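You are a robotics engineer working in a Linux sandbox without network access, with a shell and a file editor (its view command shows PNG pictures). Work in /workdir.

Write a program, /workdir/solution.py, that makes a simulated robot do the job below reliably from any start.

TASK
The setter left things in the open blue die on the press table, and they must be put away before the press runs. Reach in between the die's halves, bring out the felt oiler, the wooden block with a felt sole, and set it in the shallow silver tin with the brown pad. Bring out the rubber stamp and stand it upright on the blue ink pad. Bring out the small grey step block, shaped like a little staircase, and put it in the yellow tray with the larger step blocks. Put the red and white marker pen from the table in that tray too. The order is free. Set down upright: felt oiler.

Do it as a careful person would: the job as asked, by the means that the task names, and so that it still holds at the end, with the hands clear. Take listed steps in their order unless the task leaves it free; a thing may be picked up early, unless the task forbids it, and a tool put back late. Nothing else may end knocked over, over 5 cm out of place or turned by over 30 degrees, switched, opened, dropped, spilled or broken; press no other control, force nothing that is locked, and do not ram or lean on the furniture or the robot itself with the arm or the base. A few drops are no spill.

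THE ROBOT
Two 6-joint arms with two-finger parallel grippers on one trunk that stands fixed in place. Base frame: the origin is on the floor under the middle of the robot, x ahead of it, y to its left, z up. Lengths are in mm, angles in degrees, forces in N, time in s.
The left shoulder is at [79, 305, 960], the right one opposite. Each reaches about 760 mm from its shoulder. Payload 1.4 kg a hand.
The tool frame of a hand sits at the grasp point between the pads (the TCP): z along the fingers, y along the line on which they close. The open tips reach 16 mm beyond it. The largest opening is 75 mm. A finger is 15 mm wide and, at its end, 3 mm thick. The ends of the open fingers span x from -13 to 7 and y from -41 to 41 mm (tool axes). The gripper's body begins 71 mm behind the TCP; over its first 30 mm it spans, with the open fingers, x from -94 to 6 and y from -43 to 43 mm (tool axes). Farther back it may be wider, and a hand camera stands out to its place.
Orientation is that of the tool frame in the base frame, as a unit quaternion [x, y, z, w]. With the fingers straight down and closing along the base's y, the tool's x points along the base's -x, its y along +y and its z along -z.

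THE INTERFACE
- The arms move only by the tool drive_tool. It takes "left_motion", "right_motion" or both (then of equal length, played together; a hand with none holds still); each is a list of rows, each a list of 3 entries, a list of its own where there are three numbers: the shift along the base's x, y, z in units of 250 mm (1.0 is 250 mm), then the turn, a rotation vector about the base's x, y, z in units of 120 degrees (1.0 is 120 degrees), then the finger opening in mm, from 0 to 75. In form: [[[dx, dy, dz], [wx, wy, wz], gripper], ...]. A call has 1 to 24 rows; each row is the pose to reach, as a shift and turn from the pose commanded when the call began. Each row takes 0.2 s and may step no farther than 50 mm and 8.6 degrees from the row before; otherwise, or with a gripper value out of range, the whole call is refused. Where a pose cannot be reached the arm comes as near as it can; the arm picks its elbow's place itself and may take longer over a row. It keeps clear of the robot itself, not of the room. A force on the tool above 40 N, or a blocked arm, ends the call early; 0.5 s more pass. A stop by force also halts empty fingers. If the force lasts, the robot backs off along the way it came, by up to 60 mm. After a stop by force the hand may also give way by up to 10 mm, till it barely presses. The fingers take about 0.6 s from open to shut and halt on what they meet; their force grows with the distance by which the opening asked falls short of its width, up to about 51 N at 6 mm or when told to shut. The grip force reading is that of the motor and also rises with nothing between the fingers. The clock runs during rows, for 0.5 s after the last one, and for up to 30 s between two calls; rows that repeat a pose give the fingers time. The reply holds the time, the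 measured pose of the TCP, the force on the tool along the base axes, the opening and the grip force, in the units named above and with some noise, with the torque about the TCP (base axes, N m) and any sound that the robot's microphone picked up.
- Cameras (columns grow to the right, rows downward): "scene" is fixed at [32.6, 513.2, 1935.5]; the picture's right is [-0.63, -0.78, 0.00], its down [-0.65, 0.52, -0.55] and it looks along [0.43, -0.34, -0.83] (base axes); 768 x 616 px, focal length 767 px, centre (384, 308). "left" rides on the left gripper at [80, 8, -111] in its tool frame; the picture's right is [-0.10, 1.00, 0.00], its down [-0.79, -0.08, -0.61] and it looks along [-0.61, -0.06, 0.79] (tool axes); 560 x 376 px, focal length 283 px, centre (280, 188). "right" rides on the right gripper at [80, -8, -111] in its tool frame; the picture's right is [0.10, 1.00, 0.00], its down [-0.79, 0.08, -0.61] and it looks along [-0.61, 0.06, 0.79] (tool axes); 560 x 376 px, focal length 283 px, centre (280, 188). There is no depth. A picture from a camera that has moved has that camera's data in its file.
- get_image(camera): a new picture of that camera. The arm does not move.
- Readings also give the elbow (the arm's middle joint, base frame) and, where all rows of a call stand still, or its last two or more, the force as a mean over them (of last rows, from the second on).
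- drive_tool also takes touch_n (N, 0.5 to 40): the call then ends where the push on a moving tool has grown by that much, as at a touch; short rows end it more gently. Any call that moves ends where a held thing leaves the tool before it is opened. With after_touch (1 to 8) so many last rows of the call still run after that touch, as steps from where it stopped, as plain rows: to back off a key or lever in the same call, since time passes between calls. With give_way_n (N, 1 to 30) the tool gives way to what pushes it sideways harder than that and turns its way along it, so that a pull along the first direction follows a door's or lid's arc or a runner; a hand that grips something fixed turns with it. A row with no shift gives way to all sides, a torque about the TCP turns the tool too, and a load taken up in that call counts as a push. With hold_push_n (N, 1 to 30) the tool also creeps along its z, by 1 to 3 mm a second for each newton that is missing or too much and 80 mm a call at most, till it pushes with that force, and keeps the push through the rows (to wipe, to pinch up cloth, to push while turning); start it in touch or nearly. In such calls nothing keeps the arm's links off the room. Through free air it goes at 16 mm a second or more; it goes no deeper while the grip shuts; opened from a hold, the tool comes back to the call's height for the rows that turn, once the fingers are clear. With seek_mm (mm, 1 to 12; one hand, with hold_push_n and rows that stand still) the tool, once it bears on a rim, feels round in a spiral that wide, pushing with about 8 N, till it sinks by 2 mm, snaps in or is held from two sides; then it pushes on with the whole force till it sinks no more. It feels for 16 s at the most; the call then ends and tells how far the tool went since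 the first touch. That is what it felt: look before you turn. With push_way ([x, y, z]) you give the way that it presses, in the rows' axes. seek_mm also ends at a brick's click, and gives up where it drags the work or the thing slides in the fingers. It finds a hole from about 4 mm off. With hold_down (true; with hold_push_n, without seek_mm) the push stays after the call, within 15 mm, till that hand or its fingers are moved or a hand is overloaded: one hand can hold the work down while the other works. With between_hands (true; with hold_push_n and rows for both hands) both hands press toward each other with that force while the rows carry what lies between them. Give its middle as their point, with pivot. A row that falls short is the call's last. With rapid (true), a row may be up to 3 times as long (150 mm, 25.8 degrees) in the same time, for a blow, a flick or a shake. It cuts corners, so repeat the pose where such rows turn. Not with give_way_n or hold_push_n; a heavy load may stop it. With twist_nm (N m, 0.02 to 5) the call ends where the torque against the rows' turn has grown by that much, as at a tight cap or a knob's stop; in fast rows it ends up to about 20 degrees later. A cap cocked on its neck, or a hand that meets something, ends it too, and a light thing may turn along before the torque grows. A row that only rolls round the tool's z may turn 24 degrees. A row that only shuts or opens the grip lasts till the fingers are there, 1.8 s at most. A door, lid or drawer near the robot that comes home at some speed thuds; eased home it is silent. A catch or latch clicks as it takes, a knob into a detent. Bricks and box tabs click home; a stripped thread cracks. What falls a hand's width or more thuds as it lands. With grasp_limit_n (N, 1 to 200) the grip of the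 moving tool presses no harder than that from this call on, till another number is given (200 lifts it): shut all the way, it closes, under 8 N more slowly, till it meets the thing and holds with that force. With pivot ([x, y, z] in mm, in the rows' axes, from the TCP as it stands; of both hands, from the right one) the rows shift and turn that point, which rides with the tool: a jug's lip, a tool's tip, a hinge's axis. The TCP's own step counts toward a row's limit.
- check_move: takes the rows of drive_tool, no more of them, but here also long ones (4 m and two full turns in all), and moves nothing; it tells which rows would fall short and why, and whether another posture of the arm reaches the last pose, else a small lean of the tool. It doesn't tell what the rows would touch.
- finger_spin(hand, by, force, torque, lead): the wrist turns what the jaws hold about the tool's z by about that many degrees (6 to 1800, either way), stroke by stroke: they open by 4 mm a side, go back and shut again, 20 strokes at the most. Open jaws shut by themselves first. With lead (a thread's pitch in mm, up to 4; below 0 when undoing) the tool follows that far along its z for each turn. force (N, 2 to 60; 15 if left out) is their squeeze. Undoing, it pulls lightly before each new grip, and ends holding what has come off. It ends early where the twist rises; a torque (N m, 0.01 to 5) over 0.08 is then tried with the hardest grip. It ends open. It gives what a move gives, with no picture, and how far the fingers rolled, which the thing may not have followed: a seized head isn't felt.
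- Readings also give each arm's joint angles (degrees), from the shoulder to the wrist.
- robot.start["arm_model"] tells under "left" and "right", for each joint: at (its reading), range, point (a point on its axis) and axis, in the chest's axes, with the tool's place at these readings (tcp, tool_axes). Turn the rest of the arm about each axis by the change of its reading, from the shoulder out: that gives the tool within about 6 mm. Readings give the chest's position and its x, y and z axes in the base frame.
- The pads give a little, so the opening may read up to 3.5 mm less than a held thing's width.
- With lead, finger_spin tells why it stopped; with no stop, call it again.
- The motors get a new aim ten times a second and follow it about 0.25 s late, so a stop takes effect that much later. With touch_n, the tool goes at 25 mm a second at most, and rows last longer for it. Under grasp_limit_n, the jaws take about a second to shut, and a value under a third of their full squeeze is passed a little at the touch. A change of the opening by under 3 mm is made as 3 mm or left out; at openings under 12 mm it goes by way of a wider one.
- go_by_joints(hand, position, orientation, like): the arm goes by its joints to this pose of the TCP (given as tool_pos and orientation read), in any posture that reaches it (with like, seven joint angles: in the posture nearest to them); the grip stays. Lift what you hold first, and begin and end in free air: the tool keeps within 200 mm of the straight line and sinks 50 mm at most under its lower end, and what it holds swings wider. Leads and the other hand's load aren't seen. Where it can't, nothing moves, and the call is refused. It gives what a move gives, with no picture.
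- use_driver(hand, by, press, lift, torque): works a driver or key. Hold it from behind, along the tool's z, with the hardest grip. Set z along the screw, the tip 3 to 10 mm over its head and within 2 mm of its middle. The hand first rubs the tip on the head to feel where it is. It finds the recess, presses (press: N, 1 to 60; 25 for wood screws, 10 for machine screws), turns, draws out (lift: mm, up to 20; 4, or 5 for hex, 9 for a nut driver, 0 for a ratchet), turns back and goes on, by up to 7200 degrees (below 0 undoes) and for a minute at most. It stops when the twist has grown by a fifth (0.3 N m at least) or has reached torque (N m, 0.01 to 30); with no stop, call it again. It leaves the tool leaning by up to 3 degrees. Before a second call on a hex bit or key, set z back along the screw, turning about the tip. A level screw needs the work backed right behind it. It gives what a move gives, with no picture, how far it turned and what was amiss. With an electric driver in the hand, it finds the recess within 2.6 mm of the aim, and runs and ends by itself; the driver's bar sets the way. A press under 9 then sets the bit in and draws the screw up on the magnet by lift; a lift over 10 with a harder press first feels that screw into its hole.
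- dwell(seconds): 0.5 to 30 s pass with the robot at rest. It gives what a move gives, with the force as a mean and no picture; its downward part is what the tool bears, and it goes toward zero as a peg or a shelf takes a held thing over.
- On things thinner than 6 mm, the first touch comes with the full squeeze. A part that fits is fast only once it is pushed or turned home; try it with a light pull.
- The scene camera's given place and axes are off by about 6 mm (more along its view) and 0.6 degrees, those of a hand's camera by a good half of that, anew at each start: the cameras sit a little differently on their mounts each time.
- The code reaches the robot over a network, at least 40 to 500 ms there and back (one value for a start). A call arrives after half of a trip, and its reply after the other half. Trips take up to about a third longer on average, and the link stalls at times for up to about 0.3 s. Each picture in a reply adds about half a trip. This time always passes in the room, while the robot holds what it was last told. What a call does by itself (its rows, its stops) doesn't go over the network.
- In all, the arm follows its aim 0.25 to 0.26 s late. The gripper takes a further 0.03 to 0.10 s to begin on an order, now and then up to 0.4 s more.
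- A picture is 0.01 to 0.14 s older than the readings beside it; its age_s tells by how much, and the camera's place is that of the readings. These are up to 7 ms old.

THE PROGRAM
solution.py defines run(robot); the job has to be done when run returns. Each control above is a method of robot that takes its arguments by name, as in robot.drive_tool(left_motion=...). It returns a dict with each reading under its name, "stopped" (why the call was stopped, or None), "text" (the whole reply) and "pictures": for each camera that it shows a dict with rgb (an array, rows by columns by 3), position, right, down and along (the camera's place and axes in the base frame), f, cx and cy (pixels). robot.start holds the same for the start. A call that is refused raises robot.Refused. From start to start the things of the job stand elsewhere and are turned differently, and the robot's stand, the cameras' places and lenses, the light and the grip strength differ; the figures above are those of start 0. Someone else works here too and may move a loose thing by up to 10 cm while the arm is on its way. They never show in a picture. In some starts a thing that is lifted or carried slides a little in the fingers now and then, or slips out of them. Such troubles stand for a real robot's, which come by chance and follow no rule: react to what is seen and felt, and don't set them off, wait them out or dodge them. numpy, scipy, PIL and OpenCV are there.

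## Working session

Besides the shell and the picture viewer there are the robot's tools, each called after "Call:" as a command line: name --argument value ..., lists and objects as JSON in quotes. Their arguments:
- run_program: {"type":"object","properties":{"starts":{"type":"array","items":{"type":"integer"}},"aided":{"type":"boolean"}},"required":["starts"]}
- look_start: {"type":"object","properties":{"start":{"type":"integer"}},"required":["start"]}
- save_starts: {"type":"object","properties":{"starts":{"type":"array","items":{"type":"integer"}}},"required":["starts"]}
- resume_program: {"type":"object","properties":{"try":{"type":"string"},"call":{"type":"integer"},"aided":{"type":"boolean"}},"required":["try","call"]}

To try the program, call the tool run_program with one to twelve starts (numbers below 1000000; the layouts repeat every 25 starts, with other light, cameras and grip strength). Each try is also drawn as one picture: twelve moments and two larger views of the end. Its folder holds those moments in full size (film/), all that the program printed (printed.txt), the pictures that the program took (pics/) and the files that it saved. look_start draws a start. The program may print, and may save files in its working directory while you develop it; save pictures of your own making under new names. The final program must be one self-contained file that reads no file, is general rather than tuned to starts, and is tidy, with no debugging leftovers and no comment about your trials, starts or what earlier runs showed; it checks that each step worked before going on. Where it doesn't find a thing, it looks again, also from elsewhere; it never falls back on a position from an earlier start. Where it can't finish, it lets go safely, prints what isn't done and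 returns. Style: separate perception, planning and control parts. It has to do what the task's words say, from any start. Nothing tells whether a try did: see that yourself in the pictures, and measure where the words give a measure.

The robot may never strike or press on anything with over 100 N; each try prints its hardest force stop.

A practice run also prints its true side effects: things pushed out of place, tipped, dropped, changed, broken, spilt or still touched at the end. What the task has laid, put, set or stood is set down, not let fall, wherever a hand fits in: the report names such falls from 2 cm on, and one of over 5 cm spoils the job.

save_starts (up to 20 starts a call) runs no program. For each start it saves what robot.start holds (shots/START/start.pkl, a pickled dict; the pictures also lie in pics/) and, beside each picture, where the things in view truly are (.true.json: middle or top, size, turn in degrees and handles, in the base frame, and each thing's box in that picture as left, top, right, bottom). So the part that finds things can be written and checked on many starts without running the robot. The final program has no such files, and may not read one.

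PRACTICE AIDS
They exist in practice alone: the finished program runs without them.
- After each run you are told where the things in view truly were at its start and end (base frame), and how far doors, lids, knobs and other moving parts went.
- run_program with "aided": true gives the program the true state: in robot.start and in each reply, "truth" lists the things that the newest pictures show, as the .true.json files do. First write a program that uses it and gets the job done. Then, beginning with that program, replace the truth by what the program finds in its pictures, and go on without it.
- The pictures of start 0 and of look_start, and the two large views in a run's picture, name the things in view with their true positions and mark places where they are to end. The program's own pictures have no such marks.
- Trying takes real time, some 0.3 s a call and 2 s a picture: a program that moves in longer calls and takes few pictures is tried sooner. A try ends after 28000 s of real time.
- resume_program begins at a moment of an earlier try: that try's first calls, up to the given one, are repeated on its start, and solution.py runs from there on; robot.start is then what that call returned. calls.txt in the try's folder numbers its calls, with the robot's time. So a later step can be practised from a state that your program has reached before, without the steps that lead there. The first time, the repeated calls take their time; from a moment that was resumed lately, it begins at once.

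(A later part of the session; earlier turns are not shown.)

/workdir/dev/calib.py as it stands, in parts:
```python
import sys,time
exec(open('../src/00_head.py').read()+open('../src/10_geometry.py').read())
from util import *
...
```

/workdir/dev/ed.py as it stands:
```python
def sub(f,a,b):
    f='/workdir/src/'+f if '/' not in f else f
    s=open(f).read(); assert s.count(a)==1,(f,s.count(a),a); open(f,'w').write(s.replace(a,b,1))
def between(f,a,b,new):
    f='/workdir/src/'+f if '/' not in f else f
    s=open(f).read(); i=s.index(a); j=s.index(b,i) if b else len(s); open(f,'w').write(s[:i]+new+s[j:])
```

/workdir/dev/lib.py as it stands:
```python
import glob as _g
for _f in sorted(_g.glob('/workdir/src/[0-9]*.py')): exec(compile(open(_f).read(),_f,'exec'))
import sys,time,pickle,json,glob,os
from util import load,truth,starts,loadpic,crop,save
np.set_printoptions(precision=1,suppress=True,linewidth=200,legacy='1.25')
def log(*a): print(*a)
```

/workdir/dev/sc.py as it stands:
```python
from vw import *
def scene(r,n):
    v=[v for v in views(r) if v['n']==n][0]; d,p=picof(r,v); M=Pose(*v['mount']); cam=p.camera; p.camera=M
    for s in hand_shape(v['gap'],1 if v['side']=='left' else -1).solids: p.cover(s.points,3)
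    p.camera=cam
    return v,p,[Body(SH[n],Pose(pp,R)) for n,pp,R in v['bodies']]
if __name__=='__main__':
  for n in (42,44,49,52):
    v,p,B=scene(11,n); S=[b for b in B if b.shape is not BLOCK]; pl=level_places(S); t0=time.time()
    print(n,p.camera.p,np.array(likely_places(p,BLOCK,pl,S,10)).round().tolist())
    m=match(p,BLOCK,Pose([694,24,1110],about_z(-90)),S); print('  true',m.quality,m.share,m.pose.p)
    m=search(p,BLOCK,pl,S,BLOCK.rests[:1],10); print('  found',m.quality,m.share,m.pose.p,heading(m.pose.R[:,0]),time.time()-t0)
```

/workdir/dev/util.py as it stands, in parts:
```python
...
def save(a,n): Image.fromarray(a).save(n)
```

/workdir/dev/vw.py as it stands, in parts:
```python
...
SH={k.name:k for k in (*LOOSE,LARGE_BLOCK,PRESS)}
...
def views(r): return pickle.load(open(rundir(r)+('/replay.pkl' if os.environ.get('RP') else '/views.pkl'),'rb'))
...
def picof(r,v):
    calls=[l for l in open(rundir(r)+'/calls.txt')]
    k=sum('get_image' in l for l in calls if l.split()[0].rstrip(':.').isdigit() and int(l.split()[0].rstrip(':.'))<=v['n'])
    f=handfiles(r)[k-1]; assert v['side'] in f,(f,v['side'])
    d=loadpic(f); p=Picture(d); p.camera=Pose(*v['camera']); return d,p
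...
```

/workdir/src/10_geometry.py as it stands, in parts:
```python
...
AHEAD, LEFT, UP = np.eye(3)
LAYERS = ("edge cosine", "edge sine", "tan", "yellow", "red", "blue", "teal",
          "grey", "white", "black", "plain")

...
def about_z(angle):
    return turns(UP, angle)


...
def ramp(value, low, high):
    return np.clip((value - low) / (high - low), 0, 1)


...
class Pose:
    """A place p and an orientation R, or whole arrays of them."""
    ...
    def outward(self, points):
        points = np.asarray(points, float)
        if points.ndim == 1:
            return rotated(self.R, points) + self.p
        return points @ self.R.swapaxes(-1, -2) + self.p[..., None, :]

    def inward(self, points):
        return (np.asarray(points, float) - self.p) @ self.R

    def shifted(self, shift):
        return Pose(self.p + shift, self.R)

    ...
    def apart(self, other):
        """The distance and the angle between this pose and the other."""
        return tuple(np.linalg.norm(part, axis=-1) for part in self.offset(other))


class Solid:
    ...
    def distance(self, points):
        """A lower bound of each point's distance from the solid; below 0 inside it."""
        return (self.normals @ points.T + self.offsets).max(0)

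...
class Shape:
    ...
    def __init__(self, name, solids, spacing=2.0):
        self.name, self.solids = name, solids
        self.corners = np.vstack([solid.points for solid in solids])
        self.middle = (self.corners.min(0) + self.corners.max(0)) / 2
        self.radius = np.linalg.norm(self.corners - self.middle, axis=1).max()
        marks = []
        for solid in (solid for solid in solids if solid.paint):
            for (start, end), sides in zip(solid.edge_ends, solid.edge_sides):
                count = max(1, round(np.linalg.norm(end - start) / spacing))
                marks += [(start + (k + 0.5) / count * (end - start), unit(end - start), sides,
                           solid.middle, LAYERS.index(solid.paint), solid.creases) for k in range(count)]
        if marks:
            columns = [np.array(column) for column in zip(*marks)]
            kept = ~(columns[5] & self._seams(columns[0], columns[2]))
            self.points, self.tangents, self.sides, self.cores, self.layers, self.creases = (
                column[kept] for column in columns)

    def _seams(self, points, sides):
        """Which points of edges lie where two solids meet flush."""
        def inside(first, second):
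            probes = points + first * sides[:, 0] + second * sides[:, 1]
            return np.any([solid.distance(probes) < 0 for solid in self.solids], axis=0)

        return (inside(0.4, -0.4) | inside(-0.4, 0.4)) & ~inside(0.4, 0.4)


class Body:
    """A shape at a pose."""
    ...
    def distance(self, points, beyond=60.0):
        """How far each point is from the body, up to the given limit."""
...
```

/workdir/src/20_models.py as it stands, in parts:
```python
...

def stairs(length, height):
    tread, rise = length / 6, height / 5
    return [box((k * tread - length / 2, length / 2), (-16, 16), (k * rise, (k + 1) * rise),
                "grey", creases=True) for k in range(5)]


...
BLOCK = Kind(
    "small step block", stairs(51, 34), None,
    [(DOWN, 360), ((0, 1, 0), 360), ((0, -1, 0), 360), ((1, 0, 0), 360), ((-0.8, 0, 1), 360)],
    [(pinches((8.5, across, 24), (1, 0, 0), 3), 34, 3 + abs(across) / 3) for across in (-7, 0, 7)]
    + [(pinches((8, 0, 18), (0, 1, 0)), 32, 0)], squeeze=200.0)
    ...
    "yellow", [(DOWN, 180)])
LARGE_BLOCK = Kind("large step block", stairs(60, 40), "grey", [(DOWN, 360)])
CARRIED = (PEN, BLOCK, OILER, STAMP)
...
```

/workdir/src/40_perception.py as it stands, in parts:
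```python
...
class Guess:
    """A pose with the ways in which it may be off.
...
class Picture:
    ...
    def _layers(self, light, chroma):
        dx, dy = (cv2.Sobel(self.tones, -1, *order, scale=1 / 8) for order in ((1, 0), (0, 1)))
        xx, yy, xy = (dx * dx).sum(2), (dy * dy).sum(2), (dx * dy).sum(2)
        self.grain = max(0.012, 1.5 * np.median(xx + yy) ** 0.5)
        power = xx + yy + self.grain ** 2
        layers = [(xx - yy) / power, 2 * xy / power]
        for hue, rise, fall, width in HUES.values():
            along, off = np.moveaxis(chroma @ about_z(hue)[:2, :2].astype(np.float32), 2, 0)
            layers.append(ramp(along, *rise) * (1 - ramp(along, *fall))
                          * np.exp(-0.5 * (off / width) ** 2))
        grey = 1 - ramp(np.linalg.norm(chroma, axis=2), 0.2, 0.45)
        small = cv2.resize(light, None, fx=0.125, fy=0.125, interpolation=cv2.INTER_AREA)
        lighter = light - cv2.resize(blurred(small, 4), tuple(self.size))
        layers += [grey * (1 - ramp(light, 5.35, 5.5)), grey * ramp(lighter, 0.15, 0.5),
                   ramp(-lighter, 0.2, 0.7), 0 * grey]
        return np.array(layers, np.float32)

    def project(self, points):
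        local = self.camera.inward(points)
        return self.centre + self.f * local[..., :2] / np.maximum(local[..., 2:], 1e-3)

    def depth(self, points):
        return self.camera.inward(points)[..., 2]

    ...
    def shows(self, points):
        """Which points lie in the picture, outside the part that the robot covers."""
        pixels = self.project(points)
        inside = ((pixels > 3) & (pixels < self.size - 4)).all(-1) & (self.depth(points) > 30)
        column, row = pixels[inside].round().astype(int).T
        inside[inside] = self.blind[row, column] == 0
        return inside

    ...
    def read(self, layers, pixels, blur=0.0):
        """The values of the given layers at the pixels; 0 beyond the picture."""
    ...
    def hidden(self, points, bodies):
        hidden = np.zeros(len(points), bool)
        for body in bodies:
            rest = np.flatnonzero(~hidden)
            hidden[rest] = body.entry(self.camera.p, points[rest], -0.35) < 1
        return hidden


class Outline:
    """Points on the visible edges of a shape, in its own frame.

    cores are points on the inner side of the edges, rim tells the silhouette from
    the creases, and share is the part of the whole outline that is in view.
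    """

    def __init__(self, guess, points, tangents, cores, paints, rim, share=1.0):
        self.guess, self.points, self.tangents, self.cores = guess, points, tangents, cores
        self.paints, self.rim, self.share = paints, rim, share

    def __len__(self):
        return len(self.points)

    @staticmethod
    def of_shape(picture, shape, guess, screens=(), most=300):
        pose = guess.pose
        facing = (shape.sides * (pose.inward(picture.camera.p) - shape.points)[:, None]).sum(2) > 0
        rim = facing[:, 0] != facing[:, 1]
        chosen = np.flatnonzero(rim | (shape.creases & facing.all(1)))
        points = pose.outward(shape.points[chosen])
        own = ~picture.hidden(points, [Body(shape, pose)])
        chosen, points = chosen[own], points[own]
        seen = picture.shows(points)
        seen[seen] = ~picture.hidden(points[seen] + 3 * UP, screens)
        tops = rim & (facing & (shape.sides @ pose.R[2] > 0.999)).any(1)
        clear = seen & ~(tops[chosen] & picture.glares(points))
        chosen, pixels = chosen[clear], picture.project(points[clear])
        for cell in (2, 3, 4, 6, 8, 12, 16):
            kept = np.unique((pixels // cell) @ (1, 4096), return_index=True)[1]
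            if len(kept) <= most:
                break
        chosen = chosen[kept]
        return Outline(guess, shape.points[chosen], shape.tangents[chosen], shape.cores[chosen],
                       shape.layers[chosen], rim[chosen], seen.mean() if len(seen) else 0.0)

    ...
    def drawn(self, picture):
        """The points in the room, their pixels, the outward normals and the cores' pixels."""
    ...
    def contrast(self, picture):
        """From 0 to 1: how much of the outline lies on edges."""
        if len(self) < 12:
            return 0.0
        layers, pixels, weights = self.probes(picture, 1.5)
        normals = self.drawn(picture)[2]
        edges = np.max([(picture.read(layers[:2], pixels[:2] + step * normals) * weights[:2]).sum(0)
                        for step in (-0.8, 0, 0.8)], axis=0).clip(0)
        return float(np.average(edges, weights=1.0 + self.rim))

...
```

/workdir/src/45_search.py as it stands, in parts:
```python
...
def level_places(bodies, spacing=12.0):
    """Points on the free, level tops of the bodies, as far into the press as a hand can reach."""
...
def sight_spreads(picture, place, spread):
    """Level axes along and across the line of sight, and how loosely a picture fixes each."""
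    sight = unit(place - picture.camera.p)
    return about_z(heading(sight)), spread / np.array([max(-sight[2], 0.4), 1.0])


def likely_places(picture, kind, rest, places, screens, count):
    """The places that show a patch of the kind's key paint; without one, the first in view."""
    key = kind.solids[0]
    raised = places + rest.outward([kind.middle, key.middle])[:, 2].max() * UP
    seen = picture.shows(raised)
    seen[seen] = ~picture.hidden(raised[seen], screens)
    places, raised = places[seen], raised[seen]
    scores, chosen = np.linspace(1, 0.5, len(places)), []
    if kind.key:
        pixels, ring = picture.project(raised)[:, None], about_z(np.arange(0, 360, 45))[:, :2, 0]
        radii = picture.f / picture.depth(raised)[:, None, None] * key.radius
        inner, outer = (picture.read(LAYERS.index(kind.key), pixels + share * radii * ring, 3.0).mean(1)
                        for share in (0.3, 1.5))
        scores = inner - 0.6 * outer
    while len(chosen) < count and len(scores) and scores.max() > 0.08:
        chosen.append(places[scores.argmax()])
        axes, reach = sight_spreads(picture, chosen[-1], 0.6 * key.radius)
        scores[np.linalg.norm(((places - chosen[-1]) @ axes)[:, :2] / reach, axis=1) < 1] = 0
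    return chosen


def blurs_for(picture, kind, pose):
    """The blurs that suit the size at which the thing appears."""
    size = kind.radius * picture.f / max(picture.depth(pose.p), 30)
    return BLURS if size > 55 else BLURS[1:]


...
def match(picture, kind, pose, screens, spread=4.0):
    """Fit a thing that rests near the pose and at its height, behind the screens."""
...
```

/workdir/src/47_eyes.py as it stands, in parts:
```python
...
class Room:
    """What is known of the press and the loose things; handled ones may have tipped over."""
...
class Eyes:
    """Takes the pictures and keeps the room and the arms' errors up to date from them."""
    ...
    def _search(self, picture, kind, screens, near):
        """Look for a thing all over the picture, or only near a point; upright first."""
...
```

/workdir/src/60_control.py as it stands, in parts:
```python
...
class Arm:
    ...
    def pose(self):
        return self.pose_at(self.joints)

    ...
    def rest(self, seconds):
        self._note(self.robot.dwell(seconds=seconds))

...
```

```bash
cd /workdir/dev; export OMP_NUM_THREADS=1 OPENBLAS_NUM_THREADS=1; cat > bb.py <<'EOF'
# block benchmark: match from perturbed truth, search, false positives
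from sc import *
import multiprocessing as mp
def cases():
    out=[]
    for r in ('11','12:2','12:4','13:0','13:7','15:2','15:11','15:15','15:18')+tuple(sys.argv[2].split(',') if len(sys.argv)>2 else ()):
        try: V=views(r)
        except Exception: continue
        for v in V:
            if v['held'] or 'rubber stamp' not in V[0]['truth']: continue
            B=[Body(SH[n],Pose(pp,R)) for n,pp,R in v['bodies']]; P=B[0].pose.p; st=V[0]['truth']['rubber stamp'][0]
            off=P-(st[0]-90,st[1],900); t=v['truth'].get(BLOCK.name)
            if t is None: t=(np.array([st[0],st[1]-110,1127.]),-90,0)
            cam=Pose(*v['camera']); c=t[0]+off
            def vis(c): l=cam.inward(c); return 60<l[2]<420 and abs(l[0])<.9*l[2] and -.5*l[2]<l[1]<.6*l[2]
            if t[0][2]>1100 and vis(c) and cam.p[2]>1100: out.append((r,v['n'],'die',c-(0,0,17),about_z(-90)))
            elif t[0][2]<1000 and vis(P+(90,-110,225)) and cam.p[2]>1110: out.append((r,v['n'],'none',P+(90,-110,210),about_z(-90)))
    V={v['n']:v for v in views('15:11')}; k=[b for b in V[100]['bodies'] if b[0]==BLOCK.name][0]; T0=Pose(k[1],k[2]); c=T0.outward(BLOCK.middle)
    R=about_z(62)@T0.R; T=Pose(c+(-30,15.5,0)-R@BLOCK.middle,R)
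    out+=[('15:11',n,'table',np.array((T if n>100 else T0).p),np.array((T if n>100 else T0).R)) for n in (98,100,119,122,126)]
    out+=[('15:11',n,'none',np.array([450,-200,900.]),about_z(0)) for n in (124,128,130,132,134,136)]
    return out
def one(c):
    r,n,what,p0,R0=c; v,p,B=scene(r,n); T=Pose(p0,R0); S=[b for b in B if b.shape is not BLOCK]; rng=np.random.default_rng(n); t0=time.time()
    def err(m): return (m.quality,m.share,*(m.pose.outward(BLOCK.middle)-T.outward(BLOCK.middle))[:2],T.apart(m.pose)[1]) if m.pose else (0,0,99,99,99)
    ms=[err(match(p,BLOCK,Pose(T.p+np.r_[rng.normal(size=2)*(4,2),0],about_z(rng.normal()*3)@T.R),S)) for _ in range(3)]
    s=(0,)*5
    if 's' in sys.argv[1]:
        e=Eyes(None,[]); e.room=Room(B[0]); 
        if r=='15:11' and n>90: e.room.handled.add(BLOCK)
        s=err(e._search(p,BLOCK,S,T.p+(0,0,20)+np.r_[rng.normal(size=2)*(8,25),0]))
    return c[:3],np.array(ms),np.array(s),time.time()-t0
if __name__=='__main__':
    with mp.Pool(2) as P: O=P.map(one,cases(),1)
    for what in ('die','table','none'):
        o=[x for x in O if x[0][2]==what and x[1][:,1].max()>.3 or what=='none'==x[0][2]]; M=np.vstack([x[1] for x in o]); S=np.array([x[2] for x in o])
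        if what=='none': print(what,len(o),'match q',np.percentile(M[:,0],[50,90,100])*100,'search q',np.percentile(S[:,0],[50,90,100])*100,[(x[0][:2],x[2][0].round(2)) for x in o if x[2][0]>.58]); continue
        for nm,A in (('match',M),('search',S)):
            d=np.hypot(A[:,2],A[:,3]); print(what,len(o),nm,'q0/10/50',np.percentile(A[:,0],[0,10,50])*100,'err50/90/max',np.percentile(d,[50,90,100]),'ang',np.percentile(A[:,4],[50,90,100]))
        print('  bad m',[(*x[0][:2],x[1][:,0].min().round(2),np.hypot(*x[1][:,2:4].T).max().round()) for x in o if x[1][:,0].min()<.6 or np.hypot(*x[1][:,2:4].T).max()>7])
        if 's' in sys.argv[1]: print('  bad s',[(*x[0][:2],x[2][0].round(2),np.hypot(*x[2][2:4]).round(),x[2][4].round()) for x in o if x[2][0]<.63 or np.hypot(*x[2][2:4])>8])
    print('time',sum(x[3] for x in O))
EOF
timeout 570 python bb.py s
```

```text
(no output)
```

```bash
cd /workdir/dev; export OMP_NUM_THREADS=1 OPENBLAS_NUM_THREADS=1; pkill -f bb.py; python - <<'EOF'
import sys; sys.argv=['x','m']
from bb import *
C=cases(); import collections; print(collections.Counter(c[2] for c in C))
t0=time.time(); print(one(C[0]),time.time()-t0)
EOF
```

```text
Counter({'die': 43, 'none': 30, 'table': 5})
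(('11', 42, 'die'), array([[0.7, 1. , 7.4, 3.7, 3.5],
       [0.7, 1. , 9.4, 4.7, 0.2],
       [0.7, 1. , 7.4, 3.9, 2.5]]), array([0, 0, 0, 0, 0]), 0.5280494689941406) 0.7185149192810059
```

```bash
cd /workdir/dev; export OMP_NUM_THREADS=1 OPENBLAS_NUM_THREADS=1; timeout 200 python bb.py m; cp -r ../src /tmp/src_a; python - <<'EOF'
from ed import *
sub('10_geometry.py','''            kept = ~(columns[5] & self._seams(columns[0], columns[2]))
            self.points, self.tangents, self.sides, self.cores, self.layers, self.creases = (
                column[kept] for column in columns)

    def _seams(self, points, sides):
        """Which points of edges lie where two solids meet flush."""
        def inside(first, second):
            probes = points + first * sides[:, 0] + second * sides[:, 1]
            return np.any([solid.distance(probes) < 0 for solid in self.solids], axis=0)

        return (inside(0.4, -0.4) | inside(-0.4, 0.4)) & ~inside(0.4, 0.4)
''','''            self.points, self.tangents, self.sides, self.cores, self.layers, self.creases = columns
            self.seams = self._find_seams()

    def _find_seams(self):
        """Which points of edges lie where two solids meet flush; they keep their outer side only."""
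        def inside(first, second):
            probes = self.points + first * self.sides[:, 0] + second * self.sides[:, 1]
            return np.any([solid.distance(probes) < 0 for solid in self.solids], axis=0)

        seams = self.creases & (inside(0.4, -0.4) | inside(-0.4, 0.4)) & ~inside(0.4, 0.4)
        self.sides[seams] = self.sides[seams, inside(0.4, -0.4)[seams].astype(int)][:, None]
        return seams
''')
sub('40_perception.py','''        chosen = np.flatnonzero(rim | (shape.creases & facing.all(1)))
''','''        grooves = (shape.layers == LAYERS.index("grey")) & (picture.depth(pose.p) < 1.3 * picture.f)
        chosen = np.flatnonzero(rim | (shape.creases & facing.all(1) & (grooves | ~shape.seams)))
''')
EOF
timeout 200 python bb.py m
```

```text
multiprocessing.pool.RemoteTraceback: 
"""
Traceback (most recent call last):
  File "/workdir/dev/bb.py", line 24, in one
    r,n,what,p0,R0=c; v,p,B=scene(r,n); T=Pose(p0,R0); S=[b for b in B if b.shape is not BLOCK]; rng=np.random.default_rng(n); t0=time.time()
                            ~~~~~^^^^^
  File "/workdir/dev/sc.py", line 3, in scene
    v=[v for v in views(r) if v['n']==n][0]; d,p=picof(r,v); M=Pose(*v['mount']); cam=p.camera; p.camera=M
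      ~~~~~~~~~~~~~~~~~~~~~~~~~~~~~~~~~~^^^
IndexError: list index out of range
"""

The above exception was the direct cause of the following exception:

Traceback (most recent call last):
  File "/workdir/dev/bb.py", line 34, in <module>
    with mp.Pool(2) as P: O=P.map(one,cases(),1)
                            ~~~~~^^^^^^^^^^^^^^^
IndexError: list index out of range
multiprocessing.pool.RemoteTraceback: 
"""
Traceback (most recent call last):
  File "/workdir/dev/bb.py", line 24, in one
    r,n,what,p0,R0=c; v,p,B=scene(r,n); T=Pose(p0,R0); S=[b for b in B if b.shape is not BLOCK]; rng=np.random.default_rng(n); t0=time.time()
                            ~~~~~^^^^^
  File "/workdir/dev/sc.py", line 3, in scene
    v=[v for v in views(r) if v['n']==n][0]; d,p=picof(r,v); M=Pose(*v['mount']); cam=p.camera; p.camera=M
      ~~~~~~~~~~~~~~~~~~~~~~~~~~~~~~~~~~^^^
IndexError: list index out of range
"""

The above exception was the direct cause of the following exception:

Traceback (most recent call last):
  File "/workdir/dev/bb.py", line 34, in <module>
    with mp.Pool(2) as P: O=P.map(one,cases(),1)
                            ~~~~~^^^^^^^^^^^^^^^
IndexError: list index out of range
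```

```bash
cd /workdir/dev; export OMP_NUM_THREADS=1 OPENBLAS_NUM_THREADS=1; sed -i 's/(124,128,130,132,134,136)/(128,130,132,134,136)/' bb.py; sed -i "s#_g.glob('/workdir/src/\[0-9\]\*.py')#_g.glob(__import__('os').environ.get('SRC','/workdir/src')+'/[0-9]*.py')#" lib.py; SRC=/tmp/src_a timeout 200 python bb.py m;  timeout 200 python bb.py m
```

```text
die 42 match q0/10/50 [ 0.  62.  73.7] err50/90/max [ 2.9  8.2 17. ] ang [1.  3.5 8.1]
die 42 search q0/10/50 [0. 0. 0.] err50/90/max [0. 0. 0.] ang [0. 0. 0.]
  bad m [('11', 42, 0.66, 11.0), ('12:2', 13, 0.0, 11.0), ('12:2', 47, 0.68, 8.0), ('12:4', 60, 0.72, 14.0), ('13:7', 13, 0.73, 8.0), ('15:2', 43, 0.57, 17.0), ('15:2', 55, 0.55, 10.0), ('15:2', 59, 0.73, 9.0), ('15:11', 61, 0.59, 10.0), ('15:15', 41, 0.73, 8.0), ('15:18', 77, 0.66, 9.0)]
table 5 match q0/10/50 [45.8 55.6 71.5] err50/90/max [0.6 0.9 7.1] ang [0.4 0.9 1.1]
table 5 search q0/10/50 [0. 0. 0.] err50/90/max [0. 0. 0.] ang [0. 0. 0.]
  bad m [('15:11', 119, 0.56, 1.0), ('15:11', 122, 0.46, 7.0)]
none 29 match q [14.6 41.3 51.1] search q [0. 0. 0.] []
time 36.69015574455261
die 41 match q0/10/50 [47.6 57.4 67.2] err50/90/max [ 2.8  7.5 13.7] ang [1.1 3.4 7.9]
die 41 search q0/10/50 [0. 0. 0.] err50/90/max [0. 0. 0.] ang [0. 0. 0.]
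  bad m [('11', 42, 0.58, 9.0), ('11', 44, 0.58, 9.0), ('12:2', 47, 0.56, 7.0), ('12:4', 52, 0.59, 3.0), ('12:4', 56, 0.59, 3.0), ('12:4', 60, 0.72, 8.0), ('13:7', 13, 0.63, 8.0), ('15:2', 43, 0.53, 12.0), ('15:2', 50, 0.48, 4.0), ('15:2', 55, 0.61, 14.0), ('15:2', 59, 0.67, 9.0), ('15:11', 58, 0.56, 3.0), ('15:11', 61, 0.54, 9.0), ('15:15', 39, 0.58, 5.0), ('15:15', 43, 0.56, 6.0), ('15:18', 77, 0.58, 8.0)]
table 5 match q0/10/50 [64.5 65.7 69.6] err50/90/max [0.4 1.  6.5] ang [0.3 1.2 1.4]
table 5 search q0/10/50 [0. 0. 0.] err50/90/max [0. 0. 0.] ang [0. 0. 0.]
  bad m []
none 29 match q [14.9 38.  50.5] search q [0. 0. 0.] []
time 38.67287516593933
```

```bash
cd /workdir/dev; export OMP_NUM_THREADS=1; cat > bz.py <<'EOF'
import sys; L=eval(sys.argv[1]); sys.argv=['x','m']
from bb import *
C={c[:2]:c for c in cases()}; ims=[]
for key in L:
    r,n,what,p0,R0=C[key]; v,p,B=scene(r,n); d,_=picof(r,v); T=Pose(p0,R0); S=[b for b in B if b.shape is not BLOCK]; m=match(p,BLOCK,T,S); col=[]; k=5
    print(key,round(m.quality,2),m.pose.p-T.p,round(m.rise,1),'depth',p.depth(T.p).round(),'cam z',p.camera.p[2].round())
    for j,P in enumerate((None,T,m.pose.shifted(m.rise*UP))):
        a=cv2.resize(d['rgb'],None,fx=k,fy=k,interpolation=cv2.INTER_CUBIC)
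        for b,c in ((Body(BLOCK,P),(0,255,0)),(B[0],(255,0,0))) if j else ():
            o=Outline.of_shape(p,b.shape,Guess(b.pose),[] if b is B[0] else S,most=3000)
            for u in o.drawn(p)[1]: cv2.circle(a,tuple(((u+.5)*k).astype(int)),1,c,-1)
        u=(p.project(T.outward(BLOCK.middle))*k).astype(int); col.append(np.pad(a,((400,400),(400,400),(0,0)))[u[1]+220:u[1]+580,u[0]+220:u[0]+580][::-1,::-1])
    ims.append(np.vstack(col))
save(np.hstack(ims),'a.png')
EOF
python bz.py "[('15:2',43),('15:2',55),('15:11',61),('15:18',77),('11',42)]"
```

```text
('15:2', 43) 0.53 [-4.5 -0.7  0. ] -1.1 depth 219.0 cam z 1108.0
('15:2', 55) 0.59 [-12.7  -1.    0. ] -2.1 depth 220.0 cam z 1107.0
('15:11', 61) 0.64 [-1.1 -0.2  0. ] -0.3 depth 224.0 cam z 1116.0
('15:18', 77) 0.62 [6.5 2.4 0. ] -1.0 depth 355.0 cam z 1198.0
('11', 42) 0.59 [6.5 3.4 0. ] -1.2 depth 294.0 cam z 1171.0
```

View /workdir/dev/a.png

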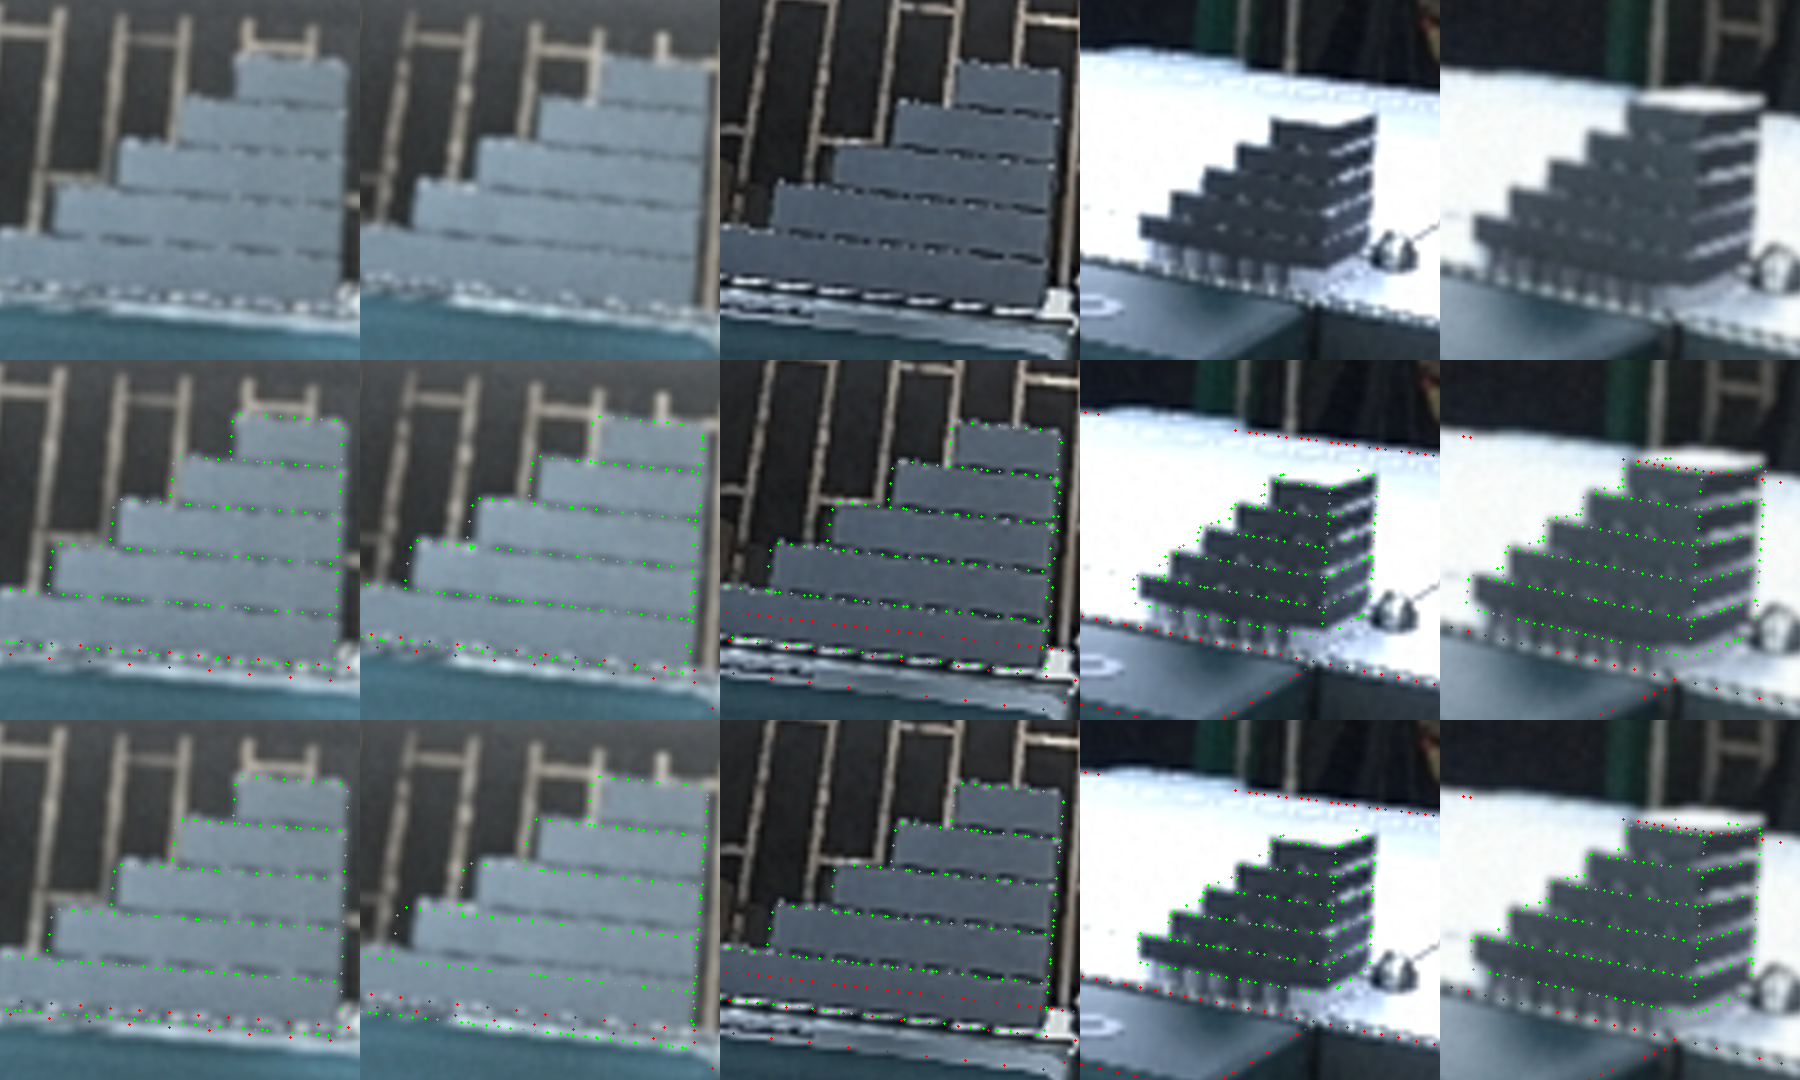

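```bash
cd /workdir/dev; export OMP_NUM_THREADS=1 OPENBLAS_NUM_THREADS=1; python - <<'EOF'
from ed import *
sub('10_geometry.py','''"grey", "white", "black", "plain")''','''"grey", "steel", "white", "black", "busy", "plain")''')
sub('20_models.py','''def stairs(length, height):''','def stairs(length, height, paint):')
sub('20_models.py','''                "grey", creases=True) for k in range(5)]''','''                paint, creases=True) for k in range(5)]''')
sub('20_models.py','stairs(51, 34)','stairs(51, 34, "steel")')
sub('20_models.py','stairs(60, 40)','stairs(60, 40, "grey")')
sub('40_perception.py','''        layers += [grey * (1 - ramp(light, 5.35, 5.5)), grey * ramp(lighter, 0.15, 0.5),
                   ramp(-lighter, 0.2, 0.7), 0 * grey]''','''        layers += [grey * (1 - ramp(light, 5.35, 5.5)), 1 + 0 * grey, grey * ramp(lighter, 0.15, 0.5),
                   ramp(-lighter, 0.2, 0.7), np.hypot(*layers[:2]), 0 * grey]''')
sub('40_perception.py','(shape.layers == LAYERS.index("grey")) &','(shape.layers == LAYERS.index("steel")) & (__import__("os").environ.get("SEAM")=="1") &')
EOF
sed -i "s/^        for nm,A in (('match',M),('search',S)):/        for nm,A in (('match',M),('search',S))[:1+('s' in sys.argv[1])]:/" bb.py
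SEAM=0 timeout 200 python bb.py m; SEAM=1 timeout 200 python bb.py m
```

```text
die 42 match q0/10/50 [ 0.  63.2 73.8] err50/90/max [ 2.5  6.8 15.3] ang [1.3 3.4 8. ]
  bad m [('11', 49, 0.81, 9.0), ('12:2', 13, 0.0, 10.0), ('12:4', 60, 0.68, 10.0), ('13:0', 53, 0.55, 4.0), ('13:7', 13, 0.54, 15.0), ('13:7', 62, 0.73, 13.0), ('15:2', 43, 0.61, 15.0), ('15:2', 59, 0.7, 9.0), ('15:11', 61, 0.64, 8.0)]
table 5 match q0/10/50 [55.1 57.  71.9] err50/90/max [0.5 0.8 0.9] ang [0.4 0.9 1.1]
  bad m [('15:11', 119, 0.55, 1.0)]
none 29 match q [27.1 41.  58.4] search q [0. 0. 0.] []
time 35.553070306777954
die 41 match q0/10/50 [54.  57.2 67. ] err50/90/max [ 2.5  5.4 11. ] ang [1.3 3.2 7.9]
  bad m [('11', 42, 0.55, 4.0), ('11', 44, 0.57, 8.0), ('12:2', 47, 0.54, 3.0), ('12:4', 52, 0.59, 2.0), ('13:7', 13, 0.55, 11.0), ('15:2', 43, 0.54, 9.0), ('15:2', 55, 0.59, 7.0), ('15:11', 55, 0.59, 1.0), ('15:11', 58, 0.56, 2.0), ('15:15', 39, 0.58, 3.0), ('15:15', 43, 0.55, 5.0), ('15:15', 45, 0.6, 4.0), ('15:18', 77, 0.58, 4.0)]
table 5 match q0/10/50 [64.5 66.  69.6] err50/90/max [0.4 1.  6.5] ang [0.3 1.1 1.4]
  bad m []
none 29 match q [23.3 37.4 46.4] search q [0. 0. 0.] []
time 39.331931591033936
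```

```bash
cd /workdir/dev; export OMP_NUM_THREADS=1 OPENBLAS_NUM_THREADS=1; python - <<'EOF'
from ed import *
sub('10_geometry.py','''"grey", "steel", "white"''','''"grey", "white"''')
sub('20_models.py','stairs(51, 34, "steel")','stairs(51, 34, "plain")')
sub('40_perception.py',' 1 + 0 * grey,','')
between('40_perception.py','        grooves = (shape','        points = pose.outward(shape.points[chosen])','''        near = picture.depth(pose.outward(shape.points)) < 1.3 * picture.f
        chosen = np.flatnonzero(rim | (shape.creases & facing.all(1) & (near | ~shape.seams)))
''')
sub('40_perception.py','''    the creases, and share is the part of the whole outline that is in view.
    """

    def __init__(self, guess, points, tangents, cores, paints, rim, share=1.0):
        self.guess, self.points, self.tangents, self.cores = guess, points, tangents, cores
        self.paints, self.rim, self.share = paints, rim, share
''','''    the creases and the faint seams, and share is the part of the whole outline that is in view.
    """

    def __init__(self, guess, points, tangents, cores, paints, rim, seams=False, share=1.0):
        self.guess, self.points, self.tangents, self.cores = guess, points, tangents, cores
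        self.paints, self.rim, self.seams, self.share = paints, rim, seams, share
''')
sub('40_perception.py','rim[chosen], seen.mean() if len(seen) else 0.0)','rim[chosen], shape.seams[chosen],\n                       seen.mean() if len(seen) else 0.0)')
sub('40_perception.py','weights=1.0 + self.rim))','weights=1.0 + self.rim - 0.6 * self.seams))')
between('45_search.py','def likely_places(','def blurs_for(','''def likely_places(picture, kind, rest, places, screens, count):
    """The places that show a patch of the kind's key paint; the first ones are a little preferred."""
    key = kind.solids[0]
    raised = places + rest.outward([kind.middle, key.middle])[:, 2].max() * UP
    seen = picture.shows(raised)
    seen[seen] = ~picture.hidden(raised[seen], screens)
    places, raised, chosen = places[seen], raised[seen], []
    pixels, ring = picture.project(raised)[:, None], about_z(np.arange(0, 360, 45))[:, :2, 0]
    radii = picture.f / picture.depth(raised)[:, None, None] * key.radius
    inner, outer = (picture.read(LAYERS.index(kind.key or "busy"), pixels + share * radii * ring, 3.0).mean(1)
                    for share in (0.3, 1.5))
    scores = inner - 0.6 * outer + np.linspace(0 if kind.key else 0.4, 0, len(places))
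    while len(chosen) < count and len(scores) and scores.max() > 0.08:
        chosen.append(places[scores.argmax()])
        axes, reach = sight_spreads(picture, chosen[-1], 0.6 * key.radius)
        scores[np.linalg.norm(((places - chosen[-1]) @ axes)[:, :2] / reach, axis=1) < 1] = 0
    return chosen


''')
EOF
timeout 200 python bb.py m; cat > /tmp/z.py <<'EOF'
import sys; sys.argv=['x','m']
from bb import *
out=[]
for c in cases():
    r,n,what,p0,R0=c
    if what=='none': continue
    v,p,B=scene(r,n); T=Pose(p0,R0); S=[b for b in B if b.shape is not BLOCK]; rng=np.random.default_rng(n)
    if Outline.of_shape(p,BLOCK,Guess(T),S).share<.6: continue
    near=T.p+(0,0,20)+np.r_[rng.normal(size=2)*(20,50),0]; places=level_places(S); d=np.linalg.norm(places-near,axis=1); places=places[np.argsort(d)[:(d<240).sum()]]
    L=np.array(likely_places(p,BLOCK,BLOCK.rests[0][0],places,S,60)); m=T.outward(BLOCK.middle); ax,sp=sight_spreads(p,m,8)
    z=np.linalg.norm(((L-m)@ax)[:,:2]/sp,axis=1)+(abs(L[:,2]-m[2]+17)>10)*99; k=np.flatnonzero(z<1.8)
    out.append((what[0],k[0] if len(k) else -1,len(L)))
print(out)
EOF
python - </tmp/z.py
```

```text
die 41 match q0/10/50 [57.9 62.  71.7] err50/90/max [2.5 5.3 8.9] ang [1.3 3.2 7.9]
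  bad m [('11', 42, 0.59, 4.0), ('11', 44, 0.6, 8.0), ('12:2', 47, 0.59, 3.0), ('13:7', 13, 0.64, 8.0), ('15:2', 43, 0.58, 9.0)]
table 5 match q0/10/50 [61.2 62.6 68.5] err50/90/max [0.4 1.  6.5] ang [0.3 1.1 1.4]
  bad m []
none 29 match q [25.  38.2 52.7] search q [0. 0. 0.] []
time 41.00447607040405
[('d', 8, 45), ('d', -1, 46), ('d', 11, 41), ('d', 0, 39), ('d', 6, 24), ('d', 7, 51), ('d', 15, 37), ('d', 5, 41), ('d', 5, 34), ('d', 3, 45), ('d', 15, 34), ('d', 4, 41), ('d', 1, 40), ('d', 28, 37), ('d', 19, 33), ('d', 6, 45), ('d', 4, 33), ('d', 15, 48), ('d', 17, 33), ('d', 1, 40), ('d', 14, 48), ('d', 12, 39), ('d', 2, 29), ('d', 20, 30), ('d', 8, 35), ('d', 10, 27), ('d', 19, 22), ('d', 23, 27), ('d', 12, 20), ('d', 11, 51), ('d', 23, 33), ('d', 10, 36), ('d', 7, 49), ('d', -1, 47), ('d', 25, 36), ('d', 14, 30), ('d', 0, 30), ('d', 6, 48), ('d', 18, 33), ('d', -1, 28), ('t', 30, 60), ('t', 21, 60), ('t', 7, 54), ('t', 14, 60), ('t', 16, 60)]
```

```bash
cd /workdir/dev; export OMP_NUM_THREADS=1 OPENBLAS_NUM_THREADS=1; sed -i "s/^    with mp.Pool(2) as P: O=P.map(one,cases(),1)/    C=cases(); K=int(os.environ.get('K',1)); C=[c for i,c in enumerate(C) if c[2]=='table' or i%K==0]\n    with mp.Pool(2) as P: O=P.map(one,C,1)/" bb.py; K=3 timeout 570 python bb.py s
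```

```text
die 15 match q0/10/50 [58.9 60.9 73.3] err50/90/max [2.5 4.1 5.5] ang [1.3 4.  6.5]
die 15 search q0/10/50 [49.1 57.3 66.2] err50/90/max [ 67.1 170.8 201.9] ang [16.3 67.8 70.1]
  bad m [('11', 42, 0.59, 4.0), ('12:2', 47, 0.59, 3.0)]
  bad s [('11', 42, 0.49, 202.0, 69.0), ('12:2', 47, 0.58, 80.0, 66.0), ('12:4', 54, 0.57, 107.0, 7.0), ('13:7', 52, 0.63, 150.0, 70.0), ('13:7', 62, 0.66, 175.0, 34.0), ('15:11', 55, 0.62, 164.0, 59.0), ('15:15', 43, 0.58, 67.0, 45.0), ('15:18', 79, 0.61, 91.0, 20.0)]
table 5 match q0/10/50 [61.2 62.6 68.5] err50/90/max [0.4 1.  6.5] ang [0.3 1.1 1.4]
table 5 search q0/10/50 [56.6 58.7 65.3] err50/90/max [ 0.4 55.5 92.1] ang [ 1.2 56.4 93.2]
  bad m []
  bad s [('15:11', 100, 0.62, 0.0, 0.0), ('15:11', 119, 0.57, 92.0, 93.0)]
none 9 match q [24.8 38.2 41.4] search q [53.4 58.6 60.3] [(('12:4', 155), 0.6), (('12:4', 161), 0.58)]
time 598.5908184051514
```

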